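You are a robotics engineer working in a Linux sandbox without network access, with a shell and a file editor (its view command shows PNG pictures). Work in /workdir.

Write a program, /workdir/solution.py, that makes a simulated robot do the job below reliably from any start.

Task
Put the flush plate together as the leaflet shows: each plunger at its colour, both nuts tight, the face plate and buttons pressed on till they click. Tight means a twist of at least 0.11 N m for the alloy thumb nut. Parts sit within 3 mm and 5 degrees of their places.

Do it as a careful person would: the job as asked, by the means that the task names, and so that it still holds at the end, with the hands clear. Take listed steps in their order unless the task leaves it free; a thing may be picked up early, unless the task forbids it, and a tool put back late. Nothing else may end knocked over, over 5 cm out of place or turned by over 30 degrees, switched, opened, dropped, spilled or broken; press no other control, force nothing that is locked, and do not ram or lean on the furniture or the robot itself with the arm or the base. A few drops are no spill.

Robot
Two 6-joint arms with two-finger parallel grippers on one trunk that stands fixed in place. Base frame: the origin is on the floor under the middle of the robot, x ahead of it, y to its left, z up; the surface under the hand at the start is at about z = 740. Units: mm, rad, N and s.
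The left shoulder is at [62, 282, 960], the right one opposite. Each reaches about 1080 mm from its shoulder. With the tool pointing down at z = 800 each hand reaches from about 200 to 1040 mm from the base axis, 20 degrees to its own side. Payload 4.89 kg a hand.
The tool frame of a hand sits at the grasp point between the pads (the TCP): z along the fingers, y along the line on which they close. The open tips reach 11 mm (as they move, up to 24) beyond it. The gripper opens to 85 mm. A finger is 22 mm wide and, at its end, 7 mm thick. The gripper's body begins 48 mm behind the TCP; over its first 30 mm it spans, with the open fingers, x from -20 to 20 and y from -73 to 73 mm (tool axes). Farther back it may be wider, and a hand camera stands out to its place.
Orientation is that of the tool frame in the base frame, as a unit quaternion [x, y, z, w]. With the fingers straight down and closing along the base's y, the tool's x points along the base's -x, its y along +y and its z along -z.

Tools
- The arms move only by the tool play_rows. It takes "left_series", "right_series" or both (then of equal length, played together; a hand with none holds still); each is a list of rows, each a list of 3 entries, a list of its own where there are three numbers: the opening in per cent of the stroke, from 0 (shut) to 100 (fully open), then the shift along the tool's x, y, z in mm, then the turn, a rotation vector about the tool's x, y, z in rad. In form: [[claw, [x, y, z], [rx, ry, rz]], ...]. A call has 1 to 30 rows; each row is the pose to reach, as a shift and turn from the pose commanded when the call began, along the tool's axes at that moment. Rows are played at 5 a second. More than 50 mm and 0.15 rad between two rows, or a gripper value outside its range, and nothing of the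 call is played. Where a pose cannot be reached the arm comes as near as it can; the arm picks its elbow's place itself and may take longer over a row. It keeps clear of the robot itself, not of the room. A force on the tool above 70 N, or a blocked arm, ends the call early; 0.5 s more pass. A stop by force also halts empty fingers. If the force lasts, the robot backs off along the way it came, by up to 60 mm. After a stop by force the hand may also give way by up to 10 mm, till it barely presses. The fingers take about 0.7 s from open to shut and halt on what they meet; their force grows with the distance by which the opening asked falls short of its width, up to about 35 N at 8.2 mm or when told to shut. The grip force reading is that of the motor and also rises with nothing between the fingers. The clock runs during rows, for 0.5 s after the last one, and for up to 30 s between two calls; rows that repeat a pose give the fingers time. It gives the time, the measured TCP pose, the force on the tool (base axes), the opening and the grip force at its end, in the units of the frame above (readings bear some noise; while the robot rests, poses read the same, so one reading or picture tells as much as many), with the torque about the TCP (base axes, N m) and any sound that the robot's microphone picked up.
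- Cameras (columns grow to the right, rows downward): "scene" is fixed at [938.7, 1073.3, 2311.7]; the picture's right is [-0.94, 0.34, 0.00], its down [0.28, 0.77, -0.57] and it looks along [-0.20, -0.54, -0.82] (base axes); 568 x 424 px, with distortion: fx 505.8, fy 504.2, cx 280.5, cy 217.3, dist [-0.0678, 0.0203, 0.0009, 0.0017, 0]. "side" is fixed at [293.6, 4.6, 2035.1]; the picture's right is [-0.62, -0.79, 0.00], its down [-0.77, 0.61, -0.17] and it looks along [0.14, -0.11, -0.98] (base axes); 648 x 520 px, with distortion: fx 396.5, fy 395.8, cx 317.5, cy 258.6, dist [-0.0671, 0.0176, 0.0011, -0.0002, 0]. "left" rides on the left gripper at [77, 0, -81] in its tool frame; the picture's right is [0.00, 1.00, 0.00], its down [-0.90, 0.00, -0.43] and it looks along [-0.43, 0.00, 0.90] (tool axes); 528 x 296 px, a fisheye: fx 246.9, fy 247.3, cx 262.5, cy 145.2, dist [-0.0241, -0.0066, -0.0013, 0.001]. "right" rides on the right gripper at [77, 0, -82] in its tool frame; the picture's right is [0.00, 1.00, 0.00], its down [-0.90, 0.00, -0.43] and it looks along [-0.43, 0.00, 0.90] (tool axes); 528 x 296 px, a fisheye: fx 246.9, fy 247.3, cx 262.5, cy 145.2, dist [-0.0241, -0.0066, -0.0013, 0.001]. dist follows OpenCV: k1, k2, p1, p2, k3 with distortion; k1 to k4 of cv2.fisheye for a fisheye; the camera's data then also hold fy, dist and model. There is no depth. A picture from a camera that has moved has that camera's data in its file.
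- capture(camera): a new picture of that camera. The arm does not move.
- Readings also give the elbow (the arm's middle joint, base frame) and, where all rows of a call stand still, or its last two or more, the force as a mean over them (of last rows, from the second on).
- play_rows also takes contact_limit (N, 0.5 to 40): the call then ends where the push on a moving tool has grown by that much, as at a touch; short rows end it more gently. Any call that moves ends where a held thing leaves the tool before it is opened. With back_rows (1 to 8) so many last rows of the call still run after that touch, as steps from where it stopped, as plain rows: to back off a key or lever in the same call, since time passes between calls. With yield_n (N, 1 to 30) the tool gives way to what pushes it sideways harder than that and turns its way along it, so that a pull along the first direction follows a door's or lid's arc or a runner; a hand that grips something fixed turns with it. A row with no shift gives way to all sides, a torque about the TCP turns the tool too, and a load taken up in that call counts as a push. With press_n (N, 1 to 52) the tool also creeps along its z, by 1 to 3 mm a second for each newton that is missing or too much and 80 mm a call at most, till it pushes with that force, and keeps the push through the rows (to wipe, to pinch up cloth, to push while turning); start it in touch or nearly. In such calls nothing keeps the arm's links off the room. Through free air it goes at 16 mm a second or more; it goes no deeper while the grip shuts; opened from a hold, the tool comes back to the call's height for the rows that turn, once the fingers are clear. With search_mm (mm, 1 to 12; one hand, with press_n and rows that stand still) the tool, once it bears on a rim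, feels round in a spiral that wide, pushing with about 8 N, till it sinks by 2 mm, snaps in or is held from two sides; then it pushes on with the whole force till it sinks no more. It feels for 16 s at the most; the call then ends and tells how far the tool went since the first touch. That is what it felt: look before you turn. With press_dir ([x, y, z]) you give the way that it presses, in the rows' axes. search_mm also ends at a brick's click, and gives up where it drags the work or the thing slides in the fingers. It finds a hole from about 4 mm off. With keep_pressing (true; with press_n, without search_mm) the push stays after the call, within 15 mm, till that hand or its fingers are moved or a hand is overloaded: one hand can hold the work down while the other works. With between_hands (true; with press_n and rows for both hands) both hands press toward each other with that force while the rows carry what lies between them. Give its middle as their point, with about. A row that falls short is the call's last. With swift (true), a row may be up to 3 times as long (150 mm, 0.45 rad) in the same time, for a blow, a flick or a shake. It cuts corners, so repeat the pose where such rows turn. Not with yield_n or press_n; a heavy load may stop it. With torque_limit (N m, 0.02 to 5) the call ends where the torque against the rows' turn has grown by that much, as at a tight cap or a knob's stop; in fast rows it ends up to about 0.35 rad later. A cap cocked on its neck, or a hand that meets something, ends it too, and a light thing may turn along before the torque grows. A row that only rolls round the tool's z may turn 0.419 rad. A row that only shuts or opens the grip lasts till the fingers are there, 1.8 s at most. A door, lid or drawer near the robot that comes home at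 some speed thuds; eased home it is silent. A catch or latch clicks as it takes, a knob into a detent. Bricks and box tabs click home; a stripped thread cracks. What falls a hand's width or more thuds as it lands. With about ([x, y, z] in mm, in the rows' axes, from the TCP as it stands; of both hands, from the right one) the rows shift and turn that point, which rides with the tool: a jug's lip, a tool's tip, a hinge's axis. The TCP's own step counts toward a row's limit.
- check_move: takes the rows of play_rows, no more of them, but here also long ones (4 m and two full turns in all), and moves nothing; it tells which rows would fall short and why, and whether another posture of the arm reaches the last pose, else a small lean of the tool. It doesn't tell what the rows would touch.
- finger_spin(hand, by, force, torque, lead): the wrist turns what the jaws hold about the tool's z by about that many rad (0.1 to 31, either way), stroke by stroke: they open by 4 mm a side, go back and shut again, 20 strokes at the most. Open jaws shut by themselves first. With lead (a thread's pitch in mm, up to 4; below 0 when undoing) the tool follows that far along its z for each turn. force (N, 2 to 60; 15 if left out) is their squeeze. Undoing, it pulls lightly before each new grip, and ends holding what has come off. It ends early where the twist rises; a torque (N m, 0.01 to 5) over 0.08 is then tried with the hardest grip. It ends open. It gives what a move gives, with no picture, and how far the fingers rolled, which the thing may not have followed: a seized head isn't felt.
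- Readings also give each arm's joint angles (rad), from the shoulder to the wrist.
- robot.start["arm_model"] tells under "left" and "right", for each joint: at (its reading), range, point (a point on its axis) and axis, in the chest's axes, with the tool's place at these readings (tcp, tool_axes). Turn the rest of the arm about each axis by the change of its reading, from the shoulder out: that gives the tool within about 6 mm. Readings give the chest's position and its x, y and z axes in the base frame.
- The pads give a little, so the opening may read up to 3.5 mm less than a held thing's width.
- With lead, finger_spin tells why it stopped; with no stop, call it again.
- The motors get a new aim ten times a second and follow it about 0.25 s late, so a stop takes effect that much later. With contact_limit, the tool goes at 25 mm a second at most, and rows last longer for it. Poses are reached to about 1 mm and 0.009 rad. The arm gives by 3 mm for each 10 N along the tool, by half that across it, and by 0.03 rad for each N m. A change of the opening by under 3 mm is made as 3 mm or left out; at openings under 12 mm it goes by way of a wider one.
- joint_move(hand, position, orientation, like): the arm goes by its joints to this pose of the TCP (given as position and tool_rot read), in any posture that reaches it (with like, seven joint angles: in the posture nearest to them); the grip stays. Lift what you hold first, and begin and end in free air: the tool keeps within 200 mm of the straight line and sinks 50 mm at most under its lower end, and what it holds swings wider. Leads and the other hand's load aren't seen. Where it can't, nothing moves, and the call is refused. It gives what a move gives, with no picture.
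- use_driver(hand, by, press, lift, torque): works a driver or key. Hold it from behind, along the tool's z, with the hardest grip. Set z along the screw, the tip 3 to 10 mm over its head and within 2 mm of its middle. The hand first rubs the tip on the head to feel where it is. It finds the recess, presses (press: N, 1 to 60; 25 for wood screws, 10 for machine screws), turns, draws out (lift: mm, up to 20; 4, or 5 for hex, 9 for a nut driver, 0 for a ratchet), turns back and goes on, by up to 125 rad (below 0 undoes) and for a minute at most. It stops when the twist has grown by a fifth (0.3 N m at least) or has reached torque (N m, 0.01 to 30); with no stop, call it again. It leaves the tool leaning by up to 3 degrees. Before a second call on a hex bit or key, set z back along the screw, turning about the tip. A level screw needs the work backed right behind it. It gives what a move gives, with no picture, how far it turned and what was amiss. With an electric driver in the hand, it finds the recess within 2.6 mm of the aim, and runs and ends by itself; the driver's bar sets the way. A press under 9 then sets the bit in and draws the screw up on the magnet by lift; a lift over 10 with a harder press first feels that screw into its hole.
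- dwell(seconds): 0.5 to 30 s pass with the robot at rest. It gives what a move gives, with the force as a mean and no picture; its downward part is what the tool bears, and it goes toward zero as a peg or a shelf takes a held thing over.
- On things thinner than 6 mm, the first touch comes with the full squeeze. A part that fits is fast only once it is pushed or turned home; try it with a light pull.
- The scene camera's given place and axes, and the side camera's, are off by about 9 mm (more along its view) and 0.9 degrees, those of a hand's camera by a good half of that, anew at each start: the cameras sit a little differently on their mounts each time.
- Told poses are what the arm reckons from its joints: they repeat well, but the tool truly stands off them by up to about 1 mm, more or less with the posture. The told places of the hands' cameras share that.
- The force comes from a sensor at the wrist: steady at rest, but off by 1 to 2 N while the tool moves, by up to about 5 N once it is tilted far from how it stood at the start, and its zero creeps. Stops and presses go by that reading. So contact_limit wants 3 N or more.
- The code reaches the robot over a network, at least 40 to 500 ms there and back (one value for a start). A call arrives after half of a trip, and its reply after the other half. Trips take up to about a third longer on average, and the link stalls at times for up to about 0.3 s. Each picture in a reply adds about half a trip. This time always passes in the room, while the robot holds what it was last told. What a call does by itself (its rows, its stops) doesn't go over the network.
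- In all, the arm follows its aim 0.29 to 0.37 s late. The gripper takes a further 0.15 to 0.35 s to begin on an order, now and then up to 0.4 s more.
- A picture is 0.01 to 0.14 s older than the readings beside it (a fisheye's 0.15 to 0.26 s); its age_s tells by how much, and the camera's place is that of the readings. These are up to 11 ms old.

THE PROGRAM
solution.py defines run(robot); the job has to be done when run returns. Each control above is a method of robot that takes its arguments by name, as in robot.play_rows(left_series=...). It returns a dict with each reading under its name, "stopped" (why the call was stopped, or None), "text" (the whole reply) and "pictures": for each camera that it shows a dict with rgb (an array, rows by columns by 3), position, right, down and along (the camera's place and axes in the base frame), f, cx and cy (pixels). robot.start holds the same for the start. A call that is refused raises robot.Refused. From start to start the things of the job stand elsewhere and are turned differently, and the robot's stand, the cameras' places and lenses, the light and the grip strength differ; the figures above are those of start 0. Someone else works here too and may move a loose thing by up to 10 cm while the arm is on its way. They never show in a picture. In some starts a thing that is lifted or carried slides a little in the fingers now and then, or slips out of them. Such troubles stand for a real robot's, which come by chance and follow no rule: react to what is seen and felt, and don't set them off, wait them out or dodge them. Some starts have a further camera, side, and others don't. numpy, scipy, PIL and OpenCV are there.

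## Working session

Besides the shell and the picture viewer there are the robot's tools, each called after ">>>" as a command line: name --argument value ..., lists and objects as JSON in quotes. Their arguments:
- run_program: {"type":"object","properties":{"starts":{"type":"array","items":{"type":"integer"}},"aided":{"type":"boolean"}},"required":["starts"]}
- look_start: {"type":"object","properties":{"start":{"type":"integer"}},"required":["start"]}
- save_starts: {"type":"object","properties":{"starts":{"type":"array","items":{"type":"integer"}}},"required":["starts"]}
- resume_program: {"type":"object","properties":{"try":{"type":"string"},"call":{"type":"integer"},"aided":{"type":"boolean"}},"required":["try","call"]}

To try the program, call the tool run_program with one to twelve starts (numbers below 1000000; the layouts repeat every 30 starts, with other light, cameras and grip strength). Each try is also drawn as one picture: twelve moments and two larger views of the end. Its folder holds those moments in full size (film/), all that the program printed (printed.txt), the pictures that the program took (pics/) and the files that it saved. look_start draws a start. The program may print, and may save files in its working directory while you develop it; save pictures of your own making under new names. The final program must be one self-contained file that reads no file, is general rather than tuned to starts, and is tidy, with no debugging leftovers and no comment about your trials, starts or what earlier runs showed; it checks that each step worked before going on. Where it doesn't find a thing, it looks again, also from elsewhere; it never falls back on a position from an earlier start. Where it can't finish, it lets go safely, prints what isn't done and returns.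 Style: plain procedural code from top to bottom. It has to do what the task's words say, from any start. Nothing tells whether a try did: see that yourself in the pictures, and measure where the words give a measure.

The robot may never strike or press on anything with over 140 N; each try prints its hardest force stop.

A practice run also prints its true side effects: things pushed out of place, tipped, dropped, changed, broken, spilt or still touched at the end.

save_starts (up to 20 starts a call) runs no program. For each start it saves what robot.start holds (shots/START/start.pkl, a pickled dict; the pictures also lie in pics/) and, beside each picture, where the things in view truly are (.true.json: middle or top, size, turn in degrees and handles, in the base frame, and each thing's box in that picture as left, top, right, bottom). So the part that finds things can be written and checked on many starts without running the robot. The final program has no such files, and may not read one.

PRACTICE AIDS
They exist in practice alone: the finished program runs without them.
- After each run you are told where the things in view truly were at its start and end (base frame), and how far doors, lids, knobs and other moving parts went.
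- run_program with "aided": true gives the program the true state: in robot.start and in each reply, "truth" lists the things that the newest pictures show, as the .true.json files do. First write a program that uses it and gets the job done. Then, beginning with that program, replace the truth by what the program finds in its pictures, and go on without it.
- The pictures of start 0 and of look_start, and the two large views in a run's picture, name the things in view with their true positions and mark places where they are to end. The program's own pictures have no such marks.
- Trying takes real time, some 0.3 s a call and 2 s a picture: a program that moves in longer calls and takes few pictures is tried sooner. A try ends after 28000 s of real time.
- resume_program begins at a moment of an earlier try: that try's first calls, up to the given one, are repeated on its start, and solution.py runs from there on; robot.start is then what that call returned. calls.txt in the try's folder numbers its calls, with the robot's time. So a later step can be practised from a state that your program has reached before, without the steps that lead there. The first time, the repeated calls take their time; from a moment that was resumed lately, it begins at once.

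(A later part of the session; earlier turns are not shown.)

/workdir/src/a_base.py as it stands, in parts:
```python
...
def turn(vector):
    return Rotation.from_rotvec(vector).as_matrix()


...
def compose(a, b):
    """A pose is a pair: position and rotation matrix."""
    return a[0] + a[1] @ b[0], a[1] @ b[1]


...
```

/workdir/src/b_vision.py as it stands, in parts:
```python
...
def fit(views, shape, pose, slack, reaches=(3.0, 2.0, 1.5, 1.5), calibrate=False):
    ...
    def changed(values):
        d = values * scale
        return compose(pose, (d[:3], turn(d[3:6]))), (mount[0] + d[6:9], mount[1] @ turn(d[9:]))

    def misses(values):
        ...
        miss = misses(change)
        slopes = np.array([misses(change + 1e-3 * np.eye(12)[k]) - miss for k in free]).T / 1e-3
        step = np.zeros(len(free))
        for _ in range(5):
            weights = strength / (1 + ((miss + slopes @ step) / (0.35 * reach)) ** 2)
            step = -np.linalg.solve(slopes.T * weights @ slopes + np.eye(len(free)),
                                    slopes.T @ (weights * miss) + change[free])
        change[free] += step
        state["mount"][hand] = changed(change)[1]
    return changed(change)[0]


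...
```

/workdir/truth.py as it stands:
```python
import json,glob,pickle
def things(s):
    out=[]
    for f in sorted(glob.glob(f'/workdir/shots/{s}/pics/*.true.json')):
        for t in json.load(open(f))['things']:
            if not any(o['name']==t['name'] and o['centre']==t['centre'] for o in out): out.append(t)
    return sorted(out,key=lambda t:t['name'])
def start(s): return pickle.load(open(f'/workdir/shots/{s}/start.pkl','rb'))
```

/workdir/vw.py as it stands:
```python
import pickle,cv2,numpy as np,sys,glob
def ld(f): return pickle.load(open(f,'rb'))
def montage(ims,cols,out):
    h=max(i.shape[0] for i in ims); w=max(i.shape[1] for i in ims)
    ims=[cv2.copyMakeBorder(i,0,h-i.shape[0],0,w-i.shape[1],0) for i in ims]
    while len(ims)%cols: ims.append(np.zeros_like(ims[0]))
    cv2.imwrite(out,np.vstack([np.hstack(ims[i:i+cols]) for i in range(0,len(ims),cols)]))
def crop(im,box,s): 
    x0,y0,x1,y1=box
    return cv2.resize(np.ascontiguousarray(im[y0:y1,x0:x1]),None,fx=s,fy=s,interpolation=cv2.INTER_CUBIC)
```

```bash
cd /workdir && cat src/c_survey.py && cat dv.py && cat t11.py && cat collect.py
```

```text
# ---------------------------------------------------------------- the table from above

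CORNER = np.array([200.0, -720.0])
EXTENT = np.array([960, 1460])


def table_grid(height, spacing):
    x, y = np.indices((EXTENT / spacing).astype(int)) * spacing
    return np.dstack([x + CORNER[0], y + CORNER[1], np.full(x.shape, state["table"] + height)])


def from_above(views, pictures, height, spacing):
    """Blends pictures taken from the views into one map of a level plane; the sharper view counts more."""
    grid = table_grid(height, spacing)
    total, weights = 0.0, 0.0
    for view, picture in zip(views, pictures):
        places = pixels(view, grid)
        sight = eye(view)[0] - grid
        weight = sampled(view["clear"], places) * (sight[..., 2] / 300 * (9e4 / np.sum(sight ** 2, axis=2)) ** 1.5) ** 2
        total = total + weight * sampled(picture, places)
        weights = weights + weight
    return (total / (weights + 0.002)).astype(np.float32)


def colour_sign(view, kind):
    """How much each pixel has the colour of a kind of thing, from -1 to 1."""
    red, green, blue = np.moveaxis(cv2.GaussianBlur(view["image"], (0, 0), 0.7) / view["wood"], 2, 0)
    bright = (red + green + blue) / 3
    cool = (blue - red) / (blue + red + 0.12)
    leafy = (green - np.maximum(red, blue)) / (green + 0.15)
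    grey = (cool - 0.09) / 0.06
    signs = {"frame": lambda: np.minimum(grey, (0.66 - bright) / 0.12),
             "board": lambda: np.where((bright > 1.05) | (cool < -0.25), 0, np.minimum(grey, (bright - 0.35) / 0.2)),
             "plate": lambda: np.minimum(grey + 0.5, (bright - 1.0) / 0.15),
             "bar": lambda: (-cool - 0.16) / 0.1,
             "blue": lambda: (cool - 0.43) / 0.08,
             "green": lambda: (leafy - 0.12) / 0.06}
    return np.clip(signs[kind](), -1, 1).astype(np.float32)


def peaks(values, spacing, apart, count):
    """The highest points of a map, as value and place."""
    tops = np.argwhere((values == ndimage.maximum_filter(values, int(2 * apart / spacing) + 1)) & (values > 0))
    found = []
    for top in sorted(tops, key=lambda cell: -values[tuple(cell)])[:8 * count]:
        if all(length(CORNER + spacing * top - place) > apart for _, place in found):
            found.append((float(values[tuple(top)]), CORNER + spacing * top))
    return found[:count]


def rectangles(views, kind, middle, count):
    """Level poses where a rectangle of the kind's size and colour stands out, the best first."""
    half_x, half_y, _, top = SHAPES[kind]["boxes"][0]
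    spacing = 4.0
    sign = from_above(views, [colour_sign(view, kind) for view in views], middle + top, spacing)
    reach = int(np.hypot(half_x + 20, half_y + 20) / spacing)
    offsets = np.moveaxis(np.indices((2 * reach + 1,) * 2) - reach, 0, 2) * spacing
    angles = np.arange(0, np.pi, np.pi / 60)
    scores = []
    for angle in angles:
        beyond = np.max(np.abs(offsets @ yawed(angle)[:2, :2]) - [half_x, half_y], axis=2)
        inside, around = beyond < -1, (beyond > 2) & (beyond < 16)
        kernel = (inside / inside.sum() - around / around.sum()).astype(np.float32)
        scores.append(cv2.filter2D(sign, -1, kernel, borderType=cv2.BORDER_CONSTANT) / 2)
    best = np.argmax(scores, axis=0)
    return [(score, (np.array([*place, state["table"] + middle]),
                     yawed(angles[best[tuple(((place - CORNER) / spacing).astype(int))]])))
            for score, place in peaks(np.max(scores, axis=0), spacing, 100, count)]


def oddness(view, size):
    """How far each pixel's colour is from all that runs on beyond it: high in spots, low along edges."""
    shrink = 9 / size
    image = cv2.resize(view["image"] / view["wood"], None, fx=shrink, fy=shrink, interpolation=cv2.INTER_AREA)
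    image = np.log(image + 0.15).astype(np.float32)
    image += 1.5 * (image - image.mean(axis=2, keepdims=True))
    lines, columns = image.shape[:2]
    padded = cv2.copyMakeBorder(image, 20, 20, 20, 20, cv2.BORDER_REPLICATE)
    least = np.inf
    for angle in np.arange(32) * np.pi / 16:
        apart = [np.linalg.norm(image - cv2.getRectSubPix(padded, (columns, lines), (
            (columns + 39) / 2 + step * np.cos(angle), (lines + 39) / 2 + step * np.sin(angle))), axis=2)
            for step in (8, 12, 16)]
        least = np.minimum(least, sum(apart) / 3)
    return cv2.resize(np.clip(least - 0.04, 0, 0.3), view["clear"].shape[::-1])


def find_rectangle(views, kind, middle):
    """The best fit of the frame, bar or plate, tried both ways round, and how sure it is."""
    found = [(0.0, None)]
    for score, (position, rotation) in rectangles(views, kind, middle, 2):
        for way in (0, np.pi) if score > 0.4 else ():
            pose = position, rotation @ yawed(way)
            pose = fit(views, SHAPES[kind], pose, [6, 6, 4, 0, 0, 0.05], (5, 3, 2, 1.5))
            sure = support(views, SHAPES[kind], pose)
            if kind == "frame":
                sure += 0.1 * sum(colour_at(views, colour, placed(pose, [x, y, z]), 8)
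                                  for colour, (x, y, _, z, _) in DOTS.items())
            found.append((min(score, 0.7) + sure, pose))
    return max(found, key=lambda entry: entry[0])[1]


def colour_at(views, colour, point, radius):
    """How much of a colour the views show about a point, from 0 to 1."""
    disc = point + block((-radius, radius), (-radius, radius), (0, 0), radius / 4)
    shares = [np.mean(sampled(colour_sign(view, colour), pixels(view, disc)[None]) > 0)
              for view in best_views(views, point, 3)]
    return min(1.0, 3 * max(shares, default=0.0))


def best_views(views, point, count):
    """The nearest of the views that show a point clearly."""
    about = point + block((-12, 12), (-12, 12), (0, 0), 12)
    showing = [view for view in views if sampled(view["clear"], pixels(view, about)[None]).mean() > 0.6]
    return sorted(showing, key=lambda view: length(eye(view)[0] - point))[:count]


def find_leaflet(views):
    """The front edge of the leaning leaflet: its x and the range of its y."""
    white = from_above(views, [colour_sign(view, "plate") for view in views], 5, 4.0) > -0.4
    grid = table_grid(0, 4.0)
    for thing in state["things"]:
        if thing["kind"] == "plate":
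            white &= np.max(np.abs(placed(inverse(thing["pose"]), grid)[..., :2]) - [122, 82.5], axis=2) > 15
    white &= (grid[..., 0] > state["frame"][0][0] + 60) & (np.abs(grid[..., 1] - state["frame"][0][1]) < 400)
    labels, count = ndimage.label(ndimage.binary_opening(ndimage.binary_closing(white, iterations=2), iterations=3))
    sizes = np.bincount(labels.ravel())[1:]
    if not count or sizes.max() < 300:
        return None
    cells = grid[labels == sizes.argmax() + 1]
    front = np.percentile(cells[:, 0], 1)
    near = cells[cells[:, 0] < front + 50, 1]
    return front, near.min(), near.max()


# ---------------------------------------------------------------- what stands where

FLAT = ("board", "plate", "bar")
ROUND = {"spring": 13, "nut": 10, "holder": 14, "small button": 21, "large button": 29,
         "blue plunger": 23, "green plunger": 23}


def mounted():
    return [{"kind": kind, "pose": compose(state["frame"], seat)} for kind, seat in state["mounted"]]


def heights(things, margin=0):
    """A map of the heights above the table in 1 mm cells, each thing widened by a margin."""
    found = np.zeros(EXTENT, np.float32)
    if state["leaflet"]:
        front, right, left = state["leaflet"]
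        slope = np.clip(1.4 * (np.arange(EXTENT[0]) + CORNER[0] - front + 20), 0, 275)
        found[:, max(0, int(right - CORNER[1]) - 20):int(left - CORNER[1]) + 20] = slope[:, None]
    solids = [cloud for thing in things for cloud in clouds(thing["kind"], thing["pose"])]
    for cloud in sorted(solids, key=lambda cloud: cloud[:, 2].max()):
        corners = cv2.convexHull(np.round(cloud[:, 1::-1] - CORNER[::-1]).astype(np.int32))
        cv2.fillConvexPoly(found, corners, float(cloud[:, 2].max() - state["table"]))
    return cv2.dilate(found, cv2.getStructuringElement(cv2.MORPH_ELLIPSE, (2 * margin + 1,) * 2))


def all_but(thing=None):
    frame = {"kind": "frame", "pose": state["frame"]}
    return [other for other in state["things"] if other is not thing] + [frame] + mounted()


def height_at(height_map, points):
    cells = np.clip(points[..., :2] - CORNER + 0.5, 0, EXTENT - 1).astype(int)
    return state["table"] + height_map[cells[..., 0], cells[..., 1]]


def ground():
    """The heights of all that a small part may lie on."""
    return heights([thing for thing in all_but() if thing["kind"] not in ROUND])


def examine(views, floor, place, kind, close):
    """The likeliest pose of a round part near a place, in any way that it may lie, and how sure that is."""
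    shape, big = SHAPES[kind], "button" in kind
    step = (2.0 if big else 1.2) if close else 1.8
    blur = step if close else 0.8
    maps = [view.setdefault(blur, None) for view in views]
    maps = [edge_maps(view, blur) if known is None else known for view, known in zip(views, maps)]
    for view, known in zip(views, maps):
        view[blur] = known
    under = height_at(floor, place + block((-1, 1), (-1, 1), (0, 0), 0.15)[:, :2] * (0.8 * ROUND[kind] + 4))
    shifts = block((-8, 8), (-8, 8), (0, min(np.ptp(under), 60)), 1.4 * step)
    most_tilt = 0 if kind == "holder" else np.pi / 2 if kind == "spring" or big else np.pi
    tries = []
    for axis in directions(np.pi / 14 if close else np.pi / 6, most_tilt):
        rotation = swing(UP, axis)
        start = np.array([*place, under.min() + standing_height(kind, rotation)]), rotation
        tries.append(best_shift(views, maps, shape, start, shifts))
    tries = tries[:1] + sorted(tries[1:], key=lambda entry: -entry[0])[:7 if close else 2]
    poses = [fit(views, shape, pose, [3, 3, 3 if close else 1, 0.2, 0.2, 0]) for _, pose in tries]
    sure, pose = max(((support(views, shape, pose) - 0.03 * (tilt(pose) > 0.15), pose) for pose in poses),
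                     key=lambda entry: entry[0])
    if tilt(pose) < (0.2 if np.ptp(under) < 2 else 0.07):
        pose = fit(views, shape, levelled(pose), [2, 2, 2, 0, 0, 0])
    return sure, pose


def classified(views, floor, place, kinds, close):
    """The thing at a place, with how well each of the kinds fits there."""
    fits = {kind: examine(views, floor, place, kind, close) for kind in kinds}
    kind = max(fits, key=lambda name: fits[name][0])
    return {"kind": kind, "pose": fits[kind][1], "likeness": {name: entry[0] for name, entry in fits.items()}}


def blanked(view):
    """The view without the hand, the frame's fittings, the bar, the plate's holes and what is mounted."""
    known = [placed(state["frame"], piece) for piece in drums(POSTS + STUDS + SLEEVES + [
        (x, y, radius, z, z) for x, y, radius, z, _ in DOTS.values()])]
    for thing in mounted() + [thing for thing in state["things"] if thing["kind"] in ("bar", "plate")]:
        holes = [(x, y, radius, -6, z) for x, y, radius, z, _ in SHAPES["plate"]["circles"]]
        known += [placed(thing["pose"], piece)
                  for piece in (drums(holes) if thing["kind"] == "plate" else pieces(thing["kind"]))]
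    return without(view, known, 1)


def take_stock():
    """Lists the boards and the loose parts that the latest pictures from above show."""
    views = [past_fingers(view) for hand in SIDE for view in state["views"][hand]]
    things = state["things"] = []
    for score, pose in rectangles(views, "board", 0, 2):
        if score > 0.38:
            things.append({"kind": "board", "likeness": {},
                           "pose": fit(views, SHAPES["board"], pose, [5, 5, 0, 0, 0, 0.04], (4, 2, 1.5))})
    for kind, middle in (("plate", 13), ("bar", 11)):
        pose = None if any(kind == name for name, _ in state["mounted"]) else find_rectangle(views, kind, middle)
        if pose:
            things.append({"kind": kind, "pose": pose, "likeness": {kind: 1.0}})
    state["leaflet"] = state["leaflet"] or find_leaflet(views)
    floor = ground()
    views = [blanked(view) for view in views]
    odd = from_above(views, [oddness(view, 14) for view in views], 16, 2.0)
    searches = [(from_above(views, [np.maximum(colour_sign(view, colour), 0) for view in views], 25, 2.0),
                 6, 0.2, [colour + " plunger"]) for colour in DOTS]
    searches += [(odd, 14, 0.075, ["large button", "small button"]), (odd, 5, 0.06, ["spring", "nut", "holder"])]
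    for values, size, least, kinds in searches:
        allowed = cv2.erode((floor[::2, ::2] < 70).astype(np.uint8), np.ones((15, 15), np.uint8))
        for value, place in peaks(cv2.GaussianBlur(values, (0, 0), size / 2) * allowed, 2.0, 18, 40):
            point = np.array([*place, state["table"] + 16])
            taken = any(length(thing["pose"][0][:2] - place) < ROUND[thing["kind"]]
                        for thing in things if thing["kind"] in ROUND)
            showing = best_views(views, point, 3)
            if value > least and not taken and len(showing) > 1 and hands_for(point):
                thing = classified(showing, floor, place, kinds, False)
                if thing["likeness"][thing["kind"]] > (0.4 if size > 10 else 0.25):
                    things.append(thing)


def hands_for(point):
    """The hands that can reach down to a point, the nearer one first."""
    far = {hand: length((point - state["shoulder"][hand])[:2]) for hand in SIDE}
    return [hand for hand in sorted(SIDE, key=far.get) if 230 < far[hand] < 975]
import glob,pickle,time,sys
from vw import *
for f in sorted(glob.glob('/workdir/src/[a-y]_*.py')): exec(compile(open(f).read(),f,'exec'))
np.set_printoptions(precision=2,suppress=True,linewidth=200)
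def load(s):
    D=ld(glob.glob(f'/workdir/runs/*_start{s}/data.pkl')[-1])
    for k,v in D.items():
        if isinstance(v,list) and k!='truth':
            D[k]=[prepared({**x,'image':x['image'].astype(np.float32)}) for x in v]
    state.update(table=740.0,mount=dict(D['mount']),shoulder={'left':np.array([60,420,960.]),'right':np.array([60,-420,960.])})
    return D
def tpose(t,dz=0): return np.array(t['centre'],float)+[0,0,dz],yawed(np.radians(t['yaw']))
def show(view,items,box=None,s=3,mask=False):
    im=np.clip(view['image'][...,::-1],0,255).astype(np.uint8).copy()
    if mask: im[view['clear']==0]=im[view['clear']==0]//2+np.array([0,0,90],np.uint8)
    if box is None: box=(0,0,528,296)
    elif np.isscalar(box):
        c=np.clip(pixels(view,items[0][1][0]),box,[528-box,296-box]).astype(int); box=(c[0]-box,c[1]-box,c[0]+box,c[1]+box)
    im=crop(im,box,s)
    for shape,pose in items:
        for p in drawn(view,shape,pose)[1]:
            q=(p-box[:2]+0.5)*s-0.5
            cv2.circle(im,(int(q[0]*16),int(q[1]*16)),12,(255,0,255),-1,cv2.LINE_AA,4)
    return im
def calibrated(s):
    D=load(s); t=D['truth'][0]
    for h in SIDE:
        pose=tpose(t,-27); V=D['cal_'+h]
        for reaches in ((14,12,9,6),(4,3),(2,1.5,1.5)):
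            pose=fit([past_fingers(v,8 if reaches[0]>10 else 2) for v in V],SHAPES['frame'],pose,[10,10,3,0,0,0.05],reaches,calibrate=True)
        D['frame_'+h]=pose
    return D
def kind_of(name):
    for k,n in (('spring','spring'),('blue','blue plunger'),('green','green plunger'),('nut','nut'),('large','large button'),('small','small button'),('bar','bar'),('face','plate'),('board','board'),('frame','frame')):
        if k in name: return n
def tilt_of(pose): return np.degrees(angle_between(pose[1][:,2],UP))
import truth as TR
def start_views(s):
    st=TR.start(s); out={}
    class Rb: start=st
    begin(Rb)
    for h in SIDE:
        p=st['pictures'][h]
        out[h]=prepared({"hand":h,"image":p["rgb"].astype(np.float32),"told":camera_axes(p),"tool":measured(h),"opening":85,"dist":np.array(p["dist"]),"focal":np.array([p["f"],p["fy"]]),"middle":np.array([p["cx"],p["cy"]])})
    return out
from dv import *
def report(truth):
    used=set()
    for th in state['things']:
        c=th['pose'][0]; t=min(truth,key=lambda t:length(c[:2]-t['centre'][:2])); d=length(c[:2]-t['centre'][:2])
        ok=d<8 and kind_of(t['name'])==th['kind']
        if ok: used.add(id(t))
        print('   ','ok ' if ok else '?? ',th['kind'],c.round(),'tilt',round(tilt_of(th['pose'])),{k:round(v,2) for k,v in th['likeness'].items()},(t['name'],t['tilt'],round(d,1)) if d<15 else '')
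    print('   MISSED',[(t['name'],t['centre']) for t in truth if id(t) not in used and 'frame' not in t['name'] and 'leaflet' not in t['name']],'leaflet',state['leaflet'])
if __name__=='__main__':
  for s in (61,63,69,76):
    D=load(s); V=[past_fingers(v) for h in SIDE for v in D['high_'+h]]; t0=time.time()
    print(s,find_rectangle(V,'frame',0),time.time()-t0)
    D=calibrated(s); t0=time.time()
    state.update(views={h:D['high_'+h] for h in SIDE},frame=D['frame_left'],mounted=[],leaflet=None)
    take_stock(); print(s,round(time.time()-t0,1)); report(D['truth'])

import pickle
def station(hand,x,y,h):
    R=DOWN@turn([0,0.26,0])
    return within_reach(hand,(np.array([x,y,740+h])-R@[77,0,-81],R))
def run(robot):
    begin(robot); D={'start':{k:v for k,v in robot.start.items() if k!='pictures'},'mount':dict(state['mount'])}
    truth=robot.start['truth']
    def snap(hand,key):
        v=look(hand); v['image']=v['image'].astype(np.uint8); D.setdefault(key,[]).append(v)
        arm=posture(hand,measured(hand)); r=state['reading']
        if len(D[key])==1: print(key,round(arm['roll'],3),round(arm['bearing'],3),round(arm['stretch']),r[hand+'_joint angles'],r['clock'],np.round(measured(hand)[0]-state['aim'][hand][0],1))
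    fr=np.array([t for t in truth if 'frame' in t['name']][0]['centre']); fr[2]=750
    park('right')
    for hand in ['left','right']:
        s=SIDE[hand]
        for x,y in ([(480,480),(760,480),(760,180),(480,180)] if s>0 else [(480,-400),(760,-400),(760,-150),(480,-150)]):
            travel(hand,station(hand,x,y,390),1000,rest=1); snap(hand,'high_'+hand)
        if s>0:
            for x,y in [(430,230),(430,480),(600,480),(600,230)]:
                travel(hand,station(hand,x,y,290),900,rest=1); snap(hand,'low_'+hand)
        for d,roll,lean in [(190,-1.9,0),(260,-1.0,-0.3),(190,0,0.35),(170,0,-0.3),(190,1.0,0.35),(190,1.9,0)]:
            travel(hand,aiming(hand,fr,d,roll,lean),830,rest=1); snap(hand,'cal_'+hand)
        sign=-1
        for i,t in enumerate(truth):
            if not any(k in t['name'] for k in (['spring','nut','plunger','bar'] if s>0 else ['button','face plate'])): continue
            c=np.array(t['centre'])
            big='bar' in t['name'] or 'face' in t['name']
            for roll in ([-1.9,0,1.9] if not big else [-1.2,1.2])[::-sign]:
                p=upright_tool(hand,[c[0],c[1],870 if big else 822],roll)
                travel(hand,within_reach(hand,p),840 if roll==1.9*sign else 820,rest=1); snap(hand,f"{t['name']} {i}")
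            sign=-sign
        park(hand)
    D['truth']=truth
    pickle.dump(D,open('data.pkl','wb'))
```

View /workdir/start0/pics/000_side.png

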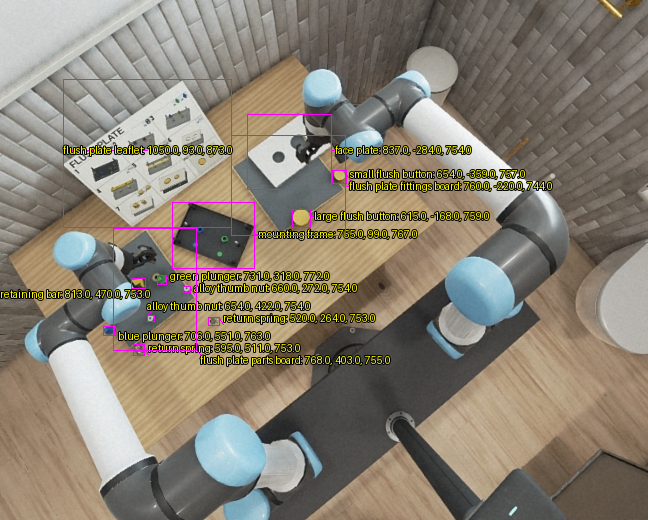

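```bash
cd /workdir && cat vw.py truth.py devlib.py && ls runs v && python3 -c "
import truth as TR
print(dir(TR))
" && cat shots/0/pics/000_side.true.json | head -c 3500
```

```text
import pickle,cv2,numpy as np,sys,glob
def ld(f): return pickle.load(open(f,'rb'))
def montage(ims,cols,out):
    h=max(i.shape[0] for i in ims); w=max(i.shape[1] for i in ims)
    ims=[cv2.copyMakeBorder(i,0,h-i.shape[0],0,w-i.shape[1],0) for i in ims]
    while len(ims)%cols: ims.append(np.zeros_like(ims[0]))
    cv2.imwrite(out,np.vstack([np.hstack(ims[i:i+cols]) for i in range(0,len(ims),cols)]))
def crop(im,box,s): 
    x0,y0,x1,y1=box
    return cv2.resize(np.ascontiguousarray(im[y0:y1,x0:x1]),None,fx=s,fy=s,interpolation=cv2.INTER_CUBIC)
import json,glob,pickle
def things(s):
    out=[]
    for f in sorted(glob.glob(f'/workdir/shots/{s}/pics/*.true.json')):
        for t in json.load(open(f))['things']:
            if not any(o['name']==t['name'] and o['centre']==t['centre'] for o in out): out.append(t)
    return sorted(out,key=lambda t:t['name'])
def start(s): return pickle.load(open(f'/workdir/shots/{s}/start.pkl','rb'))
import numpy as np, cv2, time, pickle
from scipy.spatial.transform import Rotation as Rot
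DOWN=np.diag([-1.,1,-1])
def rz(a): return Rot.from_euler('z',a).as_matrix()
def ry(a): return Rot.from_euler('y',a).as_matrix()
def rx(a): return Rot.from_euler('x',a).as_matrix()
S={}
def init(robot):
    S['robot']=robot; S['r']=robot.start; S['claw']={'left':100,'right':100}; S['n']=0
def pose(h):
    r=S['r']; return np.array(r[h+'_position'],float), Rot.from_quat(r[h+'_tool_rot']).as_matrix()
def keep(r):
    if 'left_position' in r: S['r']=r
    return r
def move(h,p=None,R=None,claw=None,step=45,rstep=0.14,hold=1,**kw):
    while True:
        p0,R0=pose(h)
        p=p0 if p is None else np.array(p,float); R=R0 if R is None else R
        if claw is not None: S['claw'][h]=claw
        d=R0.T@(p-p0); w=Rot.from_matrix(R0.T@R).as_rotvec()
        n=max(1,int(np.ceil(max(np.linalg.norm(d)/step,np.linalg.norm(w)/rstep))))
        m=min(n,30-hold)
        rows=[[S['claw'][h],list(map(float,d*k/n)),list(map(float,w*k/n))] for k in range(1,m+1)]
        rows+=[rows[-1]]*hold
        r=keep(S['robot'].play_rows(**{h+'_series':rows},**kw))
        if r['stopped']: print('STOP',r['stopped'])
        if m==n or r['stopped']: return r
def snap(h,name):
    r=S['robot'].capture(camera=h); keep(r)
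    pic=r['pictures'][h]
    pickle.dump(dict(pic=pic,r={k:v for k,v in S['r'].items() if k!='pictures'},truth=r.get('truth')),open(f'{name}.pkl','wb'))
    return pic
def T(name,truth=None):
    return [t for t in (truth or S['truth']) if name in t['name']]
CAM=np.array([77,0,-81.])
def campose(target,dist,yaw=0,tilt=0):
    """tool pose so that the optical axis meets target; tilt = angle of the axis from the vertical"""
    R=rz(yaw)@ry(-(tilt-np.radians(25.5)))@DOWN
    along=R@np.array([-0.43,0,0.903])
    return np.array(target)-along*dist-R@CAM,R
C={}
def tip(w): return float(np.interp(w,[0,17,34,59,85],[24,24.2,23,18.9,10.7]))
def brief(r,h,tag=''):
    extra=[l for l in r['text'].split('\n') if not l.startswith(('left_','right_','chest','clock','left joints','right joints'))]
    print(tag,'t',r['clock'],r[h+'_position'],'F',r[h+'_ft_force'],'T',r[h+'_wrist_torque'],'w',r[h+'_width'],'g',r[h+'_gripper_force'],extra)
def go(h,p=None,R=None,w=None,step=45,rstep=0.14,hold=0,tag=None,**kw):
    if h not in C: C[h]=pose(h)
    while True:
        p0,R0=C[h]
        p=p0 if p is None else np.array(p,float); R=R0 if R is None else R
        if w is not None: S['claw'][h]=w/0.85
        d=R0.T@(p-p0); a=Rot.from_matrix(R0.T@R).as_rotvec()
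        n=max(1,int(np.ceil(max(np.linalg.norm(d)/step,np.linalg.norm(a)/rstep))))
        m=min(n,30-hold)
        rows=[[S['claw'][h],list(map(float,d*k/n)),list(map(float,a*k/n))] for k in range(1,m+1)]
        rows+=[rows[-1]]*hold
        r=keep(S['robot'].play_rows(**{h+'_series':rows},**kw))
        if tag or r['stopped']: brief(r,h,tag)
        if r['stopped'] or 'press_n' in kw: C[h]=pose(h); return r
        C[h]=(p0+R0@d*m/n,R0@Rot.from_rotvec(a*m/n).as_matrix())
        if m==n: return r
def tr(h,names,tag):
    r=S['robot'].capture(camera=h); keep(r)
    pickle.dump(dict(pic=r['pictures'][h],r={k:v for k,v in r.items() if k!='pictures'}),open(f'{tag}.pkl','wb'))
    print('   ',tag,[(t['name'],t['centre'],t['yaw'],t['tilt']) for t in r['truth'] if any(n in t['name'] for n in names)])
runs:
003_start0
004_start28
005_start28
006_start28
007_start28
008_start28
009_start61
009_start63
009_start69
009_start76
010_start28
011_start28
012_start28

v:
a.png
b.png
c.png
close61.png
close63.png
close69.png
close76.png
m_left.png
m_scene.png
m_side.png
surv61.png
surv63.png
surv69.png
surv76.png
['__builtins__', '__cached__', '__doc__', '__file__', '__loader__', '__name__', '__package__', '__spec__', 'glob', 'json', 'pickle', 'start', 'things']
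{"time_s": 0.0, "things": [{"name": "mounting frame", "centre": [755.0, 99.0, 767.0], "size": [232.0, 154.0, 55.0], "yaw": -149.0, "tilt": 0, "foot_top_z": [740.0, 795.0], "box": [172, 202, 254, 268]}, {"name": "retaining bar", "centre": [813.0, 470.0, 753.0], "size": [208.0, 32.0, 8.0], "yaw": 63.0, "tilt": 0, "foot_top_z": [749.0, 757.0], "box": [131, 278, 145, 288]}, {"name": "return spring", "centre": [595.0, 511.0, 753.0], "size": [27.0, 27.0, 26.0], "yaw": 88.0, "tilt": 90, "foot_top_z": [734.0, 772.0], "box": [133, 344, 144, 355]}, {"name": "blue plunger", "centre": [706.0, 551.0, 763.0], "size": [30.0, 30.0, 46.0], "yaw": -157.0, "tilt": 0, "foot_top_z": [740.0, 786.0], "box": [103, 326, 114, 335]}, {"name": "return spring", "centre": [520.0, 264.0, 753.0], "size": [27.0, 27.0, 26.0], "yaw": 65.0, "tilt": 0, "foot_top_z": [740.0, 766.0], "box": [208, 317, 219, 325]}, {"name": "green plunger", "centre": [731.0, 318.0, 772.0], "size": [30.0, 30.0, 46.0], "yaw": 61.0, "tilt": 0, "foot_top_z": [749.0, 796.0], "box": [157, 275, 166, 284]}, {"name": "face plate", "centre": [837.0, -284.0, 754.0], "size": [244.0, 165.0, 12.0], "yaw": 91.0, "tilt": 3, "foot_top_z": [740.0, 768.0], "box": [247, 114, 331, 189]}, {"name": "alloy thumb nut", "centre": [654.0, 422.0, 754.0], "size": [20.0, 19.0, 11.0], "yaw": -156.0, "tilt": 0, "foot_top_z": [749.0, 760.0], "box": [147, 315, 154, 321]}, {"name": "large flush button", "centre": [615.0, -168.0, 759.0], "size": [58.0, 58.0, 20.0], "yaw": 156.0, "tilt": 0, "foot_top_z": [749.0, 769.0], "box": [292, 209, 310, 227]}, {"name": "alloy thumb nut", "centre": [660.0, 272.0, 754.0], "size": [20.0, 19.0, 11.0], "yaw": 63.0, "tilt": 0, "foot_top_z": [749.0, 760.0], "box": [183, 286, 190, 292]}, {"name": "small flush button", "centre": [654.0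, -359.0, 757.0], "size": [42.0, 42.0, 20.0], "yaw": 76.0, "tilt": 20, "foot_top_z": [739.0, 774.0], "box": [332, 170, 346, 183]}, {"name": "flush plate parts board", "centre": [768.0, 403.0, 755.0], "size": [270.0, 300.0, 30.0], "yaw": -90.0, "tilt": 0, "foot_top_z": [740.0, 769.0], "box": [113, 228, 196, 350]}, {"name": "flush plate fittings board", "centre": [760.0, -220.0, 744.0], "size": [270.0, 300.0, 9.0], "yaw": -92.0, "tilt": 0, "foot_top_z": [740.0, 749.0], "box": [231, 135, 345, 235]}, {"name": "flush plate leaflet", "centre": [1050.0, 93.0, 873.0], "size": [420.0, 193.0, 265.0], "yaw": -90.0, "tilt": 0, "foot_top_z": [740.0, 1005.0], "box": [63, 79, 231, 227]}]}
```

```bash
cd /workdir && python3 - <<'E'
s=open('src/b_vision.py').read()
s=s.replace('''        return compose(pose, (d[:3], turn(d[3:6]))), (mount[0] + d[6:9], mount[1] @ turn(d[9:]))
''','''        camera = (mount[0] + d[6:9], mount[1] @ turn(d[9:])) if calibrate else None
        return compose(pose, (d[:3], turn(d[3:6]))), camera
''')
s=s.replace('''        state["mount"][hand] = changed(change)[1]
''','''        state["mount"][hand] = changed(change)[1] or mount
''')
open('src/b_vision.py','w').write(s)
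E
time python3 t11.py; cat t10.py
```

```text
61 (array([838.97, -50.3 , 742.65]), array([[ 0.19, -0.98,  0.  ],
       [ 0.98,  0.19,  0.  ],
       [ 0.  ,  0.  ,  1.  ]])) 1.2607429027557373
61 16.3
    ok  board [819. 254. 740.] tilt 0 {} ('flush plate parts board', 0, 1.3)
    ok  board [ 815. -374.  740.] tilt 0 {} ('flush plate fittings board', 0, 1.1)
    ok  plate [ 864. -374.  755.] tilt 0 {'plate': 1.0} ('face plate', 0, 0.3)
    ok  bar [893. 376. 754.] tilt 0 {'bar': 1.0} ('retaining bar', 0, 0.6)
    ok  blue plunger [808. 279. 772.] tilt 0 {'blue plunger': 0.66} ('blue plunger', 0, 1.2)
    ok  green plunger [798. 177. 773.] tilt 0 {'green plunger': 0.66} ('green plunger', 0, 1.0)
    ok  small button [ 720. -390.  758.] tilt 0 {'large button': 0.3, 'small button': 0.79} ('small flush button', 0, 0.5)
    ??  small button [ 466. -718.  759.] tilt 37 {'large button': 0.33, 'small button': 0.42} 
    ok  large button [ 673. -254.  758.] tilt 0 {'large button': 0.62, 'small button': 0.3} ('large flush button', 0, 0.7)
    ??  small button [915.  63. 766.] tilt 58 {'large button': 0.34, 'small button': 0.41} 
    ??  small button [ 936. -259.  776.] tilt 60 {'large button': 0.47, 'small button': 0.47} 
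    ??  small button [809.  69. 762.] tilt 83 {'large button': 0.36, 'small button': 0.53} 
    ??  small button [ 876. -172.  757.] tilt 59 {'large button': 0.19, 'small button': 0.46} 
    ??  holder [798. 328. 760.] tilt 0 {'spring': 0.58, 'nut': 0.53, 'holder': 0.78} 
    ok  spring [641. 173. 756.] tilt 89 {'spring': 0.58, 'nut': 0.51, 'holder': 0.53} ('return spring', 90, 1.5)
    ok  spring [641. 339. 753.] tilt 89 {'spring': 0.65, 'nut': 0.6, 'holder': 0.49} ('return spring', 90, 1.6)
    ok  nut [690. 399. 746.] tilt 5 {'spring': 0.42, 'nut': 0.81, 'holder': 0.39} ('alloy thumb nut', 0, 1.3)
    ok  nut [738. 175. 754.] tilt 0 {'spring': 0.3, 'nut': 0.84, 'holder': 0.35} ('alloy thumb nut', 0, 0.6)
    ??  spring [ 662. -721.  758.] tilt 63 {'spring': 0.34, 'nut': 0.31, 'holder': 0.32} 
    ??  spring [930.  41. 752.] tilt 80 {'spring': 0.68, 'nut': 0.63, 'holder': 0.42} 
    ??  spring [ 900. -710.  756.] tilt 55 {'spring': 0.33, 'nut': 0.27, 'holder': 0.23} 
    ??  spring [ 690. -219.  756.] tilt 88 {'spring': 0.26, 'nut': 0.23, 'holder': 0.19} 
    ??  nut [864.  71. 752.] tilt 59 {'spring': 0.34, 'nut': 0.4, 'holder': 0.26} 
    ??  spring [370. 173. 751.] tilt 75 {'spring': 0.26, 'nut': 0.22, 'holder': 0.15} 
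    ??  spring [929. -66. 758.] tilt 82 {'spring': 0.37, 'nut': 0.36, 'holder': 0.18} 
    ??  nut [ 943. -494.  755.] tilt 16 {'spring': 0.34, 'nut': 0.35, 'holder': 0.26} 
    ??  spring [ 902. -688.  755.] tilt 54 {'spring': 0.47, 'nut': 0.46, 'holder': 0.22} 
    ??  spring [ 962. -285.  773.] tilt 63 {'spring': 0.45, 'nut': 0.36, 'holder': 0.23} 
    ??  nut [ 804. -683.  750.] tilt 126 {'spring': 0.46, 'nut': 0.51, 'holder': 0.25} 
    ??  spring [ 428. -729.  753.] tilt 82 {'spring': 0.32, 'nut': 0.3, 'holder': 0.25} 
    ??  nut [ 849. -246.  759.] tilt 77 {'spring': 0.27, 'nut': 0.56, 'holder': 0.23} 
    ??  nut [ 792. -701.  752.] tilt 74 {'spring': 0.29, 'nut': 0.4, 'holder': 0.25} 
   MISSED [] leaflet (np.float64(992.0), np.float64(-308.0), np.float64(124.0))
63 (array([650.2 , -44.49, 740.09]), array([[ 0.97, -0.25,  0.  ],
       [ 0.25,  0.97,  0.  ],
       [ 0.  ,  0.  ,  1.  ]])) 1.1111528873443604
63 16.9
    ok  board [718. 304. 740.] tilt 0 {} ('flush plate parts board', 0, 1.5)
    ok  board [ 677. -359.  740.] tilt 0 {} ('flush plate fittings board', 0, 1.1)
    ok  plate [ 728. -365.  755.] tilt 0 {'plate': 1.0} ('face plate', 0, 0.6)
    ok  bar [805. 285. 754.] tilt 0 {'bar': 1.0} ('retaining bar', 0, 0.7)
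    ok  blue plunger [728. 451. 763.] tilt 0 {'blue plunger': 0.59} ('blue plunger', 0, 0.9)
    ok  green plunger [657. 237. 772.] tilt 0 {'green plunger': 0.62} ('green plunger', 0, 0.7)
    ok  small button [ 510. -454.  757.] tilt 24 {'large button': 0.3, 'small button': 0.56} ('small flush button', 24, 1.2)
    ??  small button [ 430. -708.  757.] tilt 37 {'large button': 0.31, 'small button': 0.45} 
    ??  small button [ 806. -637.  759.] tilt 59 {'large button': 0.37, 'small button': 0.45} 
    ok  large button [ 559. -224.  758.] tilt 0 {'large button': 0.69, 'small button': 0.31} ('large flush button', 0, 1.1)
    ??  holder [698. 228. 759.] tilt 0 {'spring': 0.53, 'nut': 0.46, 'holder': 0.7} 
    ??  holder [698. 378. 759.] tilt 0 {'spring': 0.54, 'nut': 0.42, 'holder': 0.67} 
    ok  spring [535. 246. 751.] tilt 0 {'spring': 0.48, 'nut': 0.41, 'holder': 0.43} ('return spring', 0, 1.9)
    ??  nut [878. 316. 750.] tilt 109 {'spring': 0.34, 'nut': 0.35, 'holder': 0.26} 
    ok  nut [570. 161. 749.] tilt 36 {'spring': 0.31, 'nut': 0.62, 'holder': 0.27} ('alloy thumb nut', 41, 0.4)
    ok  nut [595. 452. 745.] tilt 14 {'spring': 0.3, 'nut': 0.43, 'holder': 0.24} ('alloy thumb nut', 29, 3.7)
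    ??  nut [785. -57. 756.] tilt 93 {'spring': 0.32, 'nut': 0.37, 'holder': 0.23} 
    ??  nut [ 568. -132.  748.] tilt 13 {'spring': 0.57, 'nut': 0.57, 'holder': 0.43} 
    ??  spring [741.  50. 750.] tilt 85 {'spring': 0.57, 'nut': 0.52, 'holder': 0.36} 
    ??  nut [552.  24. 750.] tilt 64 {'spring': 0.41, 'nut': 0.43, 'holder': 0.32} 
    ok  spring [608. 308. 764.] tilt 0 {'spring': 0.59, 'nut': 0.52, 'holder': 0.52} ('return spring', 0, 0.7)
    ??  spring [749.  15. 749.] tilt 100 {'spring': 0.43, 'nut': 0.3, 'holder': 0.25} 
    ??  nut [ 860. -717.  750.] tilt 125 {'spring': 0.31, 'nut': 0.35, 'holder': 0.28} 
    ??  nut [ 698. -231.  763.] tilt 100 {'spring': 0.33, 'nut': 0.5, 'holder': 0.18} 
    ??  nut [ 678. -229.  760.] tilt 80 {'spring': 0.3, 'nut': 0.5, 'holder': 0.22} 
    ??  nut [ 615. -638.  746.] tilt 124 {'spring': 0.48, 'nut': 0.48, 'holder': 0.26} 
    ??  spring [ 633. -112.  755.] tilt 87 {'spring': 0.29, 'nut': 0.24, 'holder': 0.25} 
   MISSED [] leaflet (np.float64(868.0), np.float64(-308.0), np.float64(140.0))
69 (array([684.63,   5.6 , 733.69]), array([[ 0.2 ,  0.98,  0.  ],
       [-0.98,  0.2 ,  0.  ],
       [ 0.  ,  0.  ,  1.  ]])) 0.862957239151001
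69 15.7
    ok  board [715. 305. 740.] tilt 0 {} ('flush plate parts board', 0, 3.4)
    ok  board [ 707. -349.  740.] tilt 0 {} ('flush plate fittings board', 0, 0.6)
    ok  plate [ 757. -343.  755.] tilt 0 {'plate': 1.0} ('face plate', 0, 1.8)
    ok  bar [830. 288. 754.] tilt 0 {'bar': 1.0} ('retaining bar', 0, 1.4)
    ok  blue plunger [673. 498. 763.] tilt 153 {'blue plunger': 0.45} ('blue plunger', 110, 8.0)
    ok  green plunger [664. 249. 771.] tilt 0 {'green plunger': 0.63} ('green plunger', 0, 0.7)
    ok  small button [ 558. -446.  756.] tilt 15 {'large button': 0.28, 'small button': 0.6} ('small flush button', 19, 1.1)
    ??  small button [ 424. -715.  759.] tilt 36 {'large button': 0.26, 'small button': 0.45} 
    ok  large button [ 593. -275.  761.] tilt 0 {'large button': 0.73, 'small button': 0.25} ('large flush button', 0, 1.5)
    ??  small button [554. 243. 764.] tilt 64 {'large button': 0.29, 'small button': 0.42} ('return spring', 0, 9.2)
    ??  small button [576. 365. 758.] tilt 95 {'large button': 0.3, 'small button': 0.46} 
    ??  small button [911. -62. 778.] tilt 85 {'large button': 0.38, 'small button': 0.42} 
    ??  small button [914.  93. 787.] tilt 5 {'large button': 0.34, 'small button': 0.4} 
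    ??  holder [698. 377. 759.] tilt 0 {'spring': 0.56, 'nut': 0.47, 'holder': 0.65} 
    ??  holder [698. 227. 758.] tilt 0 {'spring': 0.58, 'nut': 0.52, 'holder': 0.69} 
    ??  nut [502. 389. 751.] tilt 92 {'spring': 0.5, 'nut': 0.52, 'holder': 0.42} ('return spring', 0, 1.4)
    ok  nut [515. 199. 744.] tilt 0 {'spring': 0.29, 'nut': 0.66, 'holder': 0.26} ('alloy thumb nut', 0, 0.9)
    ??  spring [ 809. -638.  755.] tilt 62 {'spring': 0.4, 'nut': 0.39, 'holder': 0.23} 
    ??  nut [ 590. -238.  756.] tilt 95 {'spring': 0.33, 'nut': 0.33, 'holder': 0.2} 
    ??  spring [589.  89. 750.] tilt 91 {'spring': 0.53, 'nut': 0.52, 'holder': 0.44} 
    ??  nut [ 861. -439.  748.] tilt 77 {'spring': 0.4, 'nut': 0.68, 'holder': 0.26} 
    ??  nut [851. 405. 768.] tilt 113 {'spring': 0.3, 'nut': 0.35, 'holder': 0.19} 
    ??  nut [717. 124. 749.] tilt 84 {'spring': 0.55, 'nut': 0.58, 'holder': 0.44} 
    ??  nut [ 633. -121.  750.] tilt 87 {'spring': 0.59, 'nut': 0.6, 'holder': 0.34} 
    ??  spring [661. 104. 749.] tilt 85 {'spring': 0.52, 'nut': 0.43, 'holder': 0.27} 
    ??  spring [605.  37. 757.] tilt 72 {'spring': 0.3, 'nut': 0.28, 'holder': 0.23} 
    ??  nut [ 845. -360.  767.] tilt 102 {'spring': 0.35, 'nut': 0.43, 'holder': 0.23} 
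    ??  spring [590.  69. 754.] tilt 80 {'spring': 0.37, 'nut': 0.34, 'holder': 0.25} 
    ??  nut [ 815. -208.  750.] tilt 100 {'spring': 0.32, 'nut': 0.5, 'holder': 0.28} 
    ??  nut [ 841. -321.  768.] tilt 71 {'spring': 0.38, 'nut': 0.4, 'holder': 0.23} 
   MISSED [('return spring', [501.0, 390.0, 753.0]), ('return spring', [553.0, 252.0, 753.0]), ('alloy thumb nut', [586.0, 352.0, 754.0])] leaflet (np.float64(896.0), np.float64(-264.0), np.float64(164.0))
76 (array([791.57, -37.34, 731.25]), array([[-0.98, -0.19,  0.  ],
       [ 0.19, -0.98,  0.  ],
       [ 0.  ,  0.  ,  1.  ]])) 0.787461519241333
76 14.0
    ok  board [769. 304. 740.] tilt 0 {} ('flush plate parts board', 0, 1.4)
    ok  board [ 769. -322.  740.] tilt 0 {} ('flush plate fittings board', 0, 1.9)
    ok  plate [ 877. -351.  755.] tilt 0 {'plate': 1.0} ('face plate', 0, 0.3)
    ok  bar [905. 352. 755.] tilt 0 {'bar': 1.0} ('retaining bar', 0, 0.4)
    ok  blue plunger [766. 451. 763.] tilt 0 {'blue plunger': 0.7} ('blue plunger', 0, 0.8)
    ok  green plunger [758. 286. 772.] tilt 0 {'green plunger': 0.7} ('green plunger', 0, 0.9)
    ??  small button [ 442. -712.  758.] tilt 38 {'large button': 0.31, 'small button': 0.5} 
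    ok  small button [ 656. -467.  756.] tilt 20 {'large button': 0.39, 'small button': 0.67} ('small flush button', 20, 0.4)
    ok  large button [ 668. -268.  758.] tilt 0 {'large button': 0.83, 'small button': 0.32} ('large flush button', 0, 0.2)
    ??  small button [ 832. -633.  762.] tilt 61 {'large button': 0.39, 'small button': 0.49} 
    ??  small button [605. 253. 762.] tilt 63 {'large button': 0.41, 'small button': 0.44} ('return spring', 24, 9.0)
    ??  small button [965. 120. 779.] tilt 56 {'large button': 0.38, 'small button': 0.44} 
    ??  holder [748. 377. 759.] tilt 0 {'spring': 0.56, 'nut': 0.52, 'holder': 0.78} 
    ??  holder [748. 227. 759.] tilt 0 {'spring': 0.56, 'nut': 0.5, 'holder': 0.83} 
    ok  nut [605. 390. 749.] tilt 92 {'spring': 0.48, 'nut': 0.57, 'holder': 0.3} ('alloy thumb nut', 90, 0.4)
    ok  spring [615. 154. 755.] tilt 0 {'spring': 0.57, 'nut': 0.55, 'holder': 0.53} ('return spring', 0, 0.7)
    ok  nut [663. 207. 754.] tilt 0 {'spring': 0.31, 'nut': 0.84, 'holder': 0.31} ('alloy thumb nut', 0, 0.7)
    ??  spring [893. -39. 756.] tilt 67 {'spring': 0.46, 'nut': 0.46, 'holder': 0.33} 
    ??  spring [319. 253. 757.] tilt 30 {'spring': 0.31, 'nut': 0.24, 'holder': 0.26} 
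    ??  nut [698.  54. 748.] tilt 12 {'spring': 0.53, 'nut': 0.56, 'holder': 0.36} 
    ??  nut [ 306. -218.  746.] tilt 90 {'spring': 0.27, 'nut': 0.28, 'holder': 0.26} 
    ??  nut [861.  36. 746.] tilt 27 {'spring': 0.29, 'nut': 0.36, 'holder': 0.27} 
    ??  nut [670. -79. 747.] tilt 88 {'spring': 0.48, 'nut': 0.64, 'holder': 0.36} 
    ??  nut [ 630. -701.  752.] tilt 121 {'spring': 0.26, 'nut': 0.27, 'holder': 0.21} 
    ??  nut [668. -32. 765.] tilt 96 {'spring': 0.26, 'nut': 0.39, 'holder': 0.19} 
    ??  spring [ 922. -261.  760.] tilt 46 {'spring': 0.48, 'nut': 0.43, 'holder': 0.3} 
   MISSED [('return spring', [605.0, 244.0, 757.0])] leaflet (np.float64(948.0), np.float64(-228.0), np.float64(200.0))
from dv import *
ims=[]
for s in (61,63,69,76):
    D=calibrated(s); V=[past_fingers(v) for h in SIDE for v in D['high_'+h]]
    for k,mid,c in (('frame',0,2),('plate',15,2),('bar',13,2),('board',0,3)):
        t0=time.time(); R=rectangles(V,k,mid,c)
        print(s,k,[(round(sc,2),p[0][:2].tolist(),round(np.degrees(np.arctan2(p[1][1,0],p[1][0,0])))) for sc,p in R],[(t['centre'][:2],t['yaw']%180) for t in D['truth'] if kind_of(t['name'])==k],round(time.time()-t0,1))
    for size in (14,):
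        t0=time.time(); O=[oddness(v,size) for v in V]; M=from_above(V,O,16,2.0); print(time.time()-t0)
        im=cv2.cvtColor(np.clip(M*1200,0,255).astype(np.uint8),cv2.COLOR_GRAY2BGR)
        for t in D['truth']:
            if kind_of(t['name']) in('nut','spring','plunger','large button','small button'):
                q=((np.array(t['centre'][:2])-CORNER)/2).astype(int); cv2.circle(im,(int(q[1]),int(q[0])),16,(0,255,0))
        ims.append(im)
montage(ims,2,'v/a.png')
real	1m18.516s
user	1m18.329s
sys	0m0.600s
```

```bash
cd /workdir && python3 t10.py >/dev/null; python3 - <<'E'
import truth as TR, numpy as np
from dv import *
# extents of loose parts over all layouts, relative to frame
for k in ('spring','nut','plunger','button','bar','face plate','parts board','fittings board','frame','leaflet'):
    P=np.array([t['centre'] for s in range(30) for t in TR.things(s) if k in t['name']])
    print(k,len(P),P.min(0),P.max(0))
E
```

```text
spring 60 [361. 107. 753.] [735. 563. 762.]
nut 60 [422. 126. 745.] [738. 602. 754.]
plunger 60 [574. 178. 754.] [833. 602. 772.]
button 60 [ 364. -486.  750.] [729. -43. 759.]
bar 30 [643. 246. 752.] [982. 505. 753.]
face plate 30 [ 630. -418.  753.] [ 929. -218.  755.]
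parts board 28 [618. 253. 755.] [829. 462. 755.]
fittings board 30 [ 591. -413.  744.] [ 819. -173.  744.]
frame 30 [ 606. -134.  767.] [867. 143. 767.]
leaflet 7 [887. -71. 873.] [1050.  155.  873.]
```

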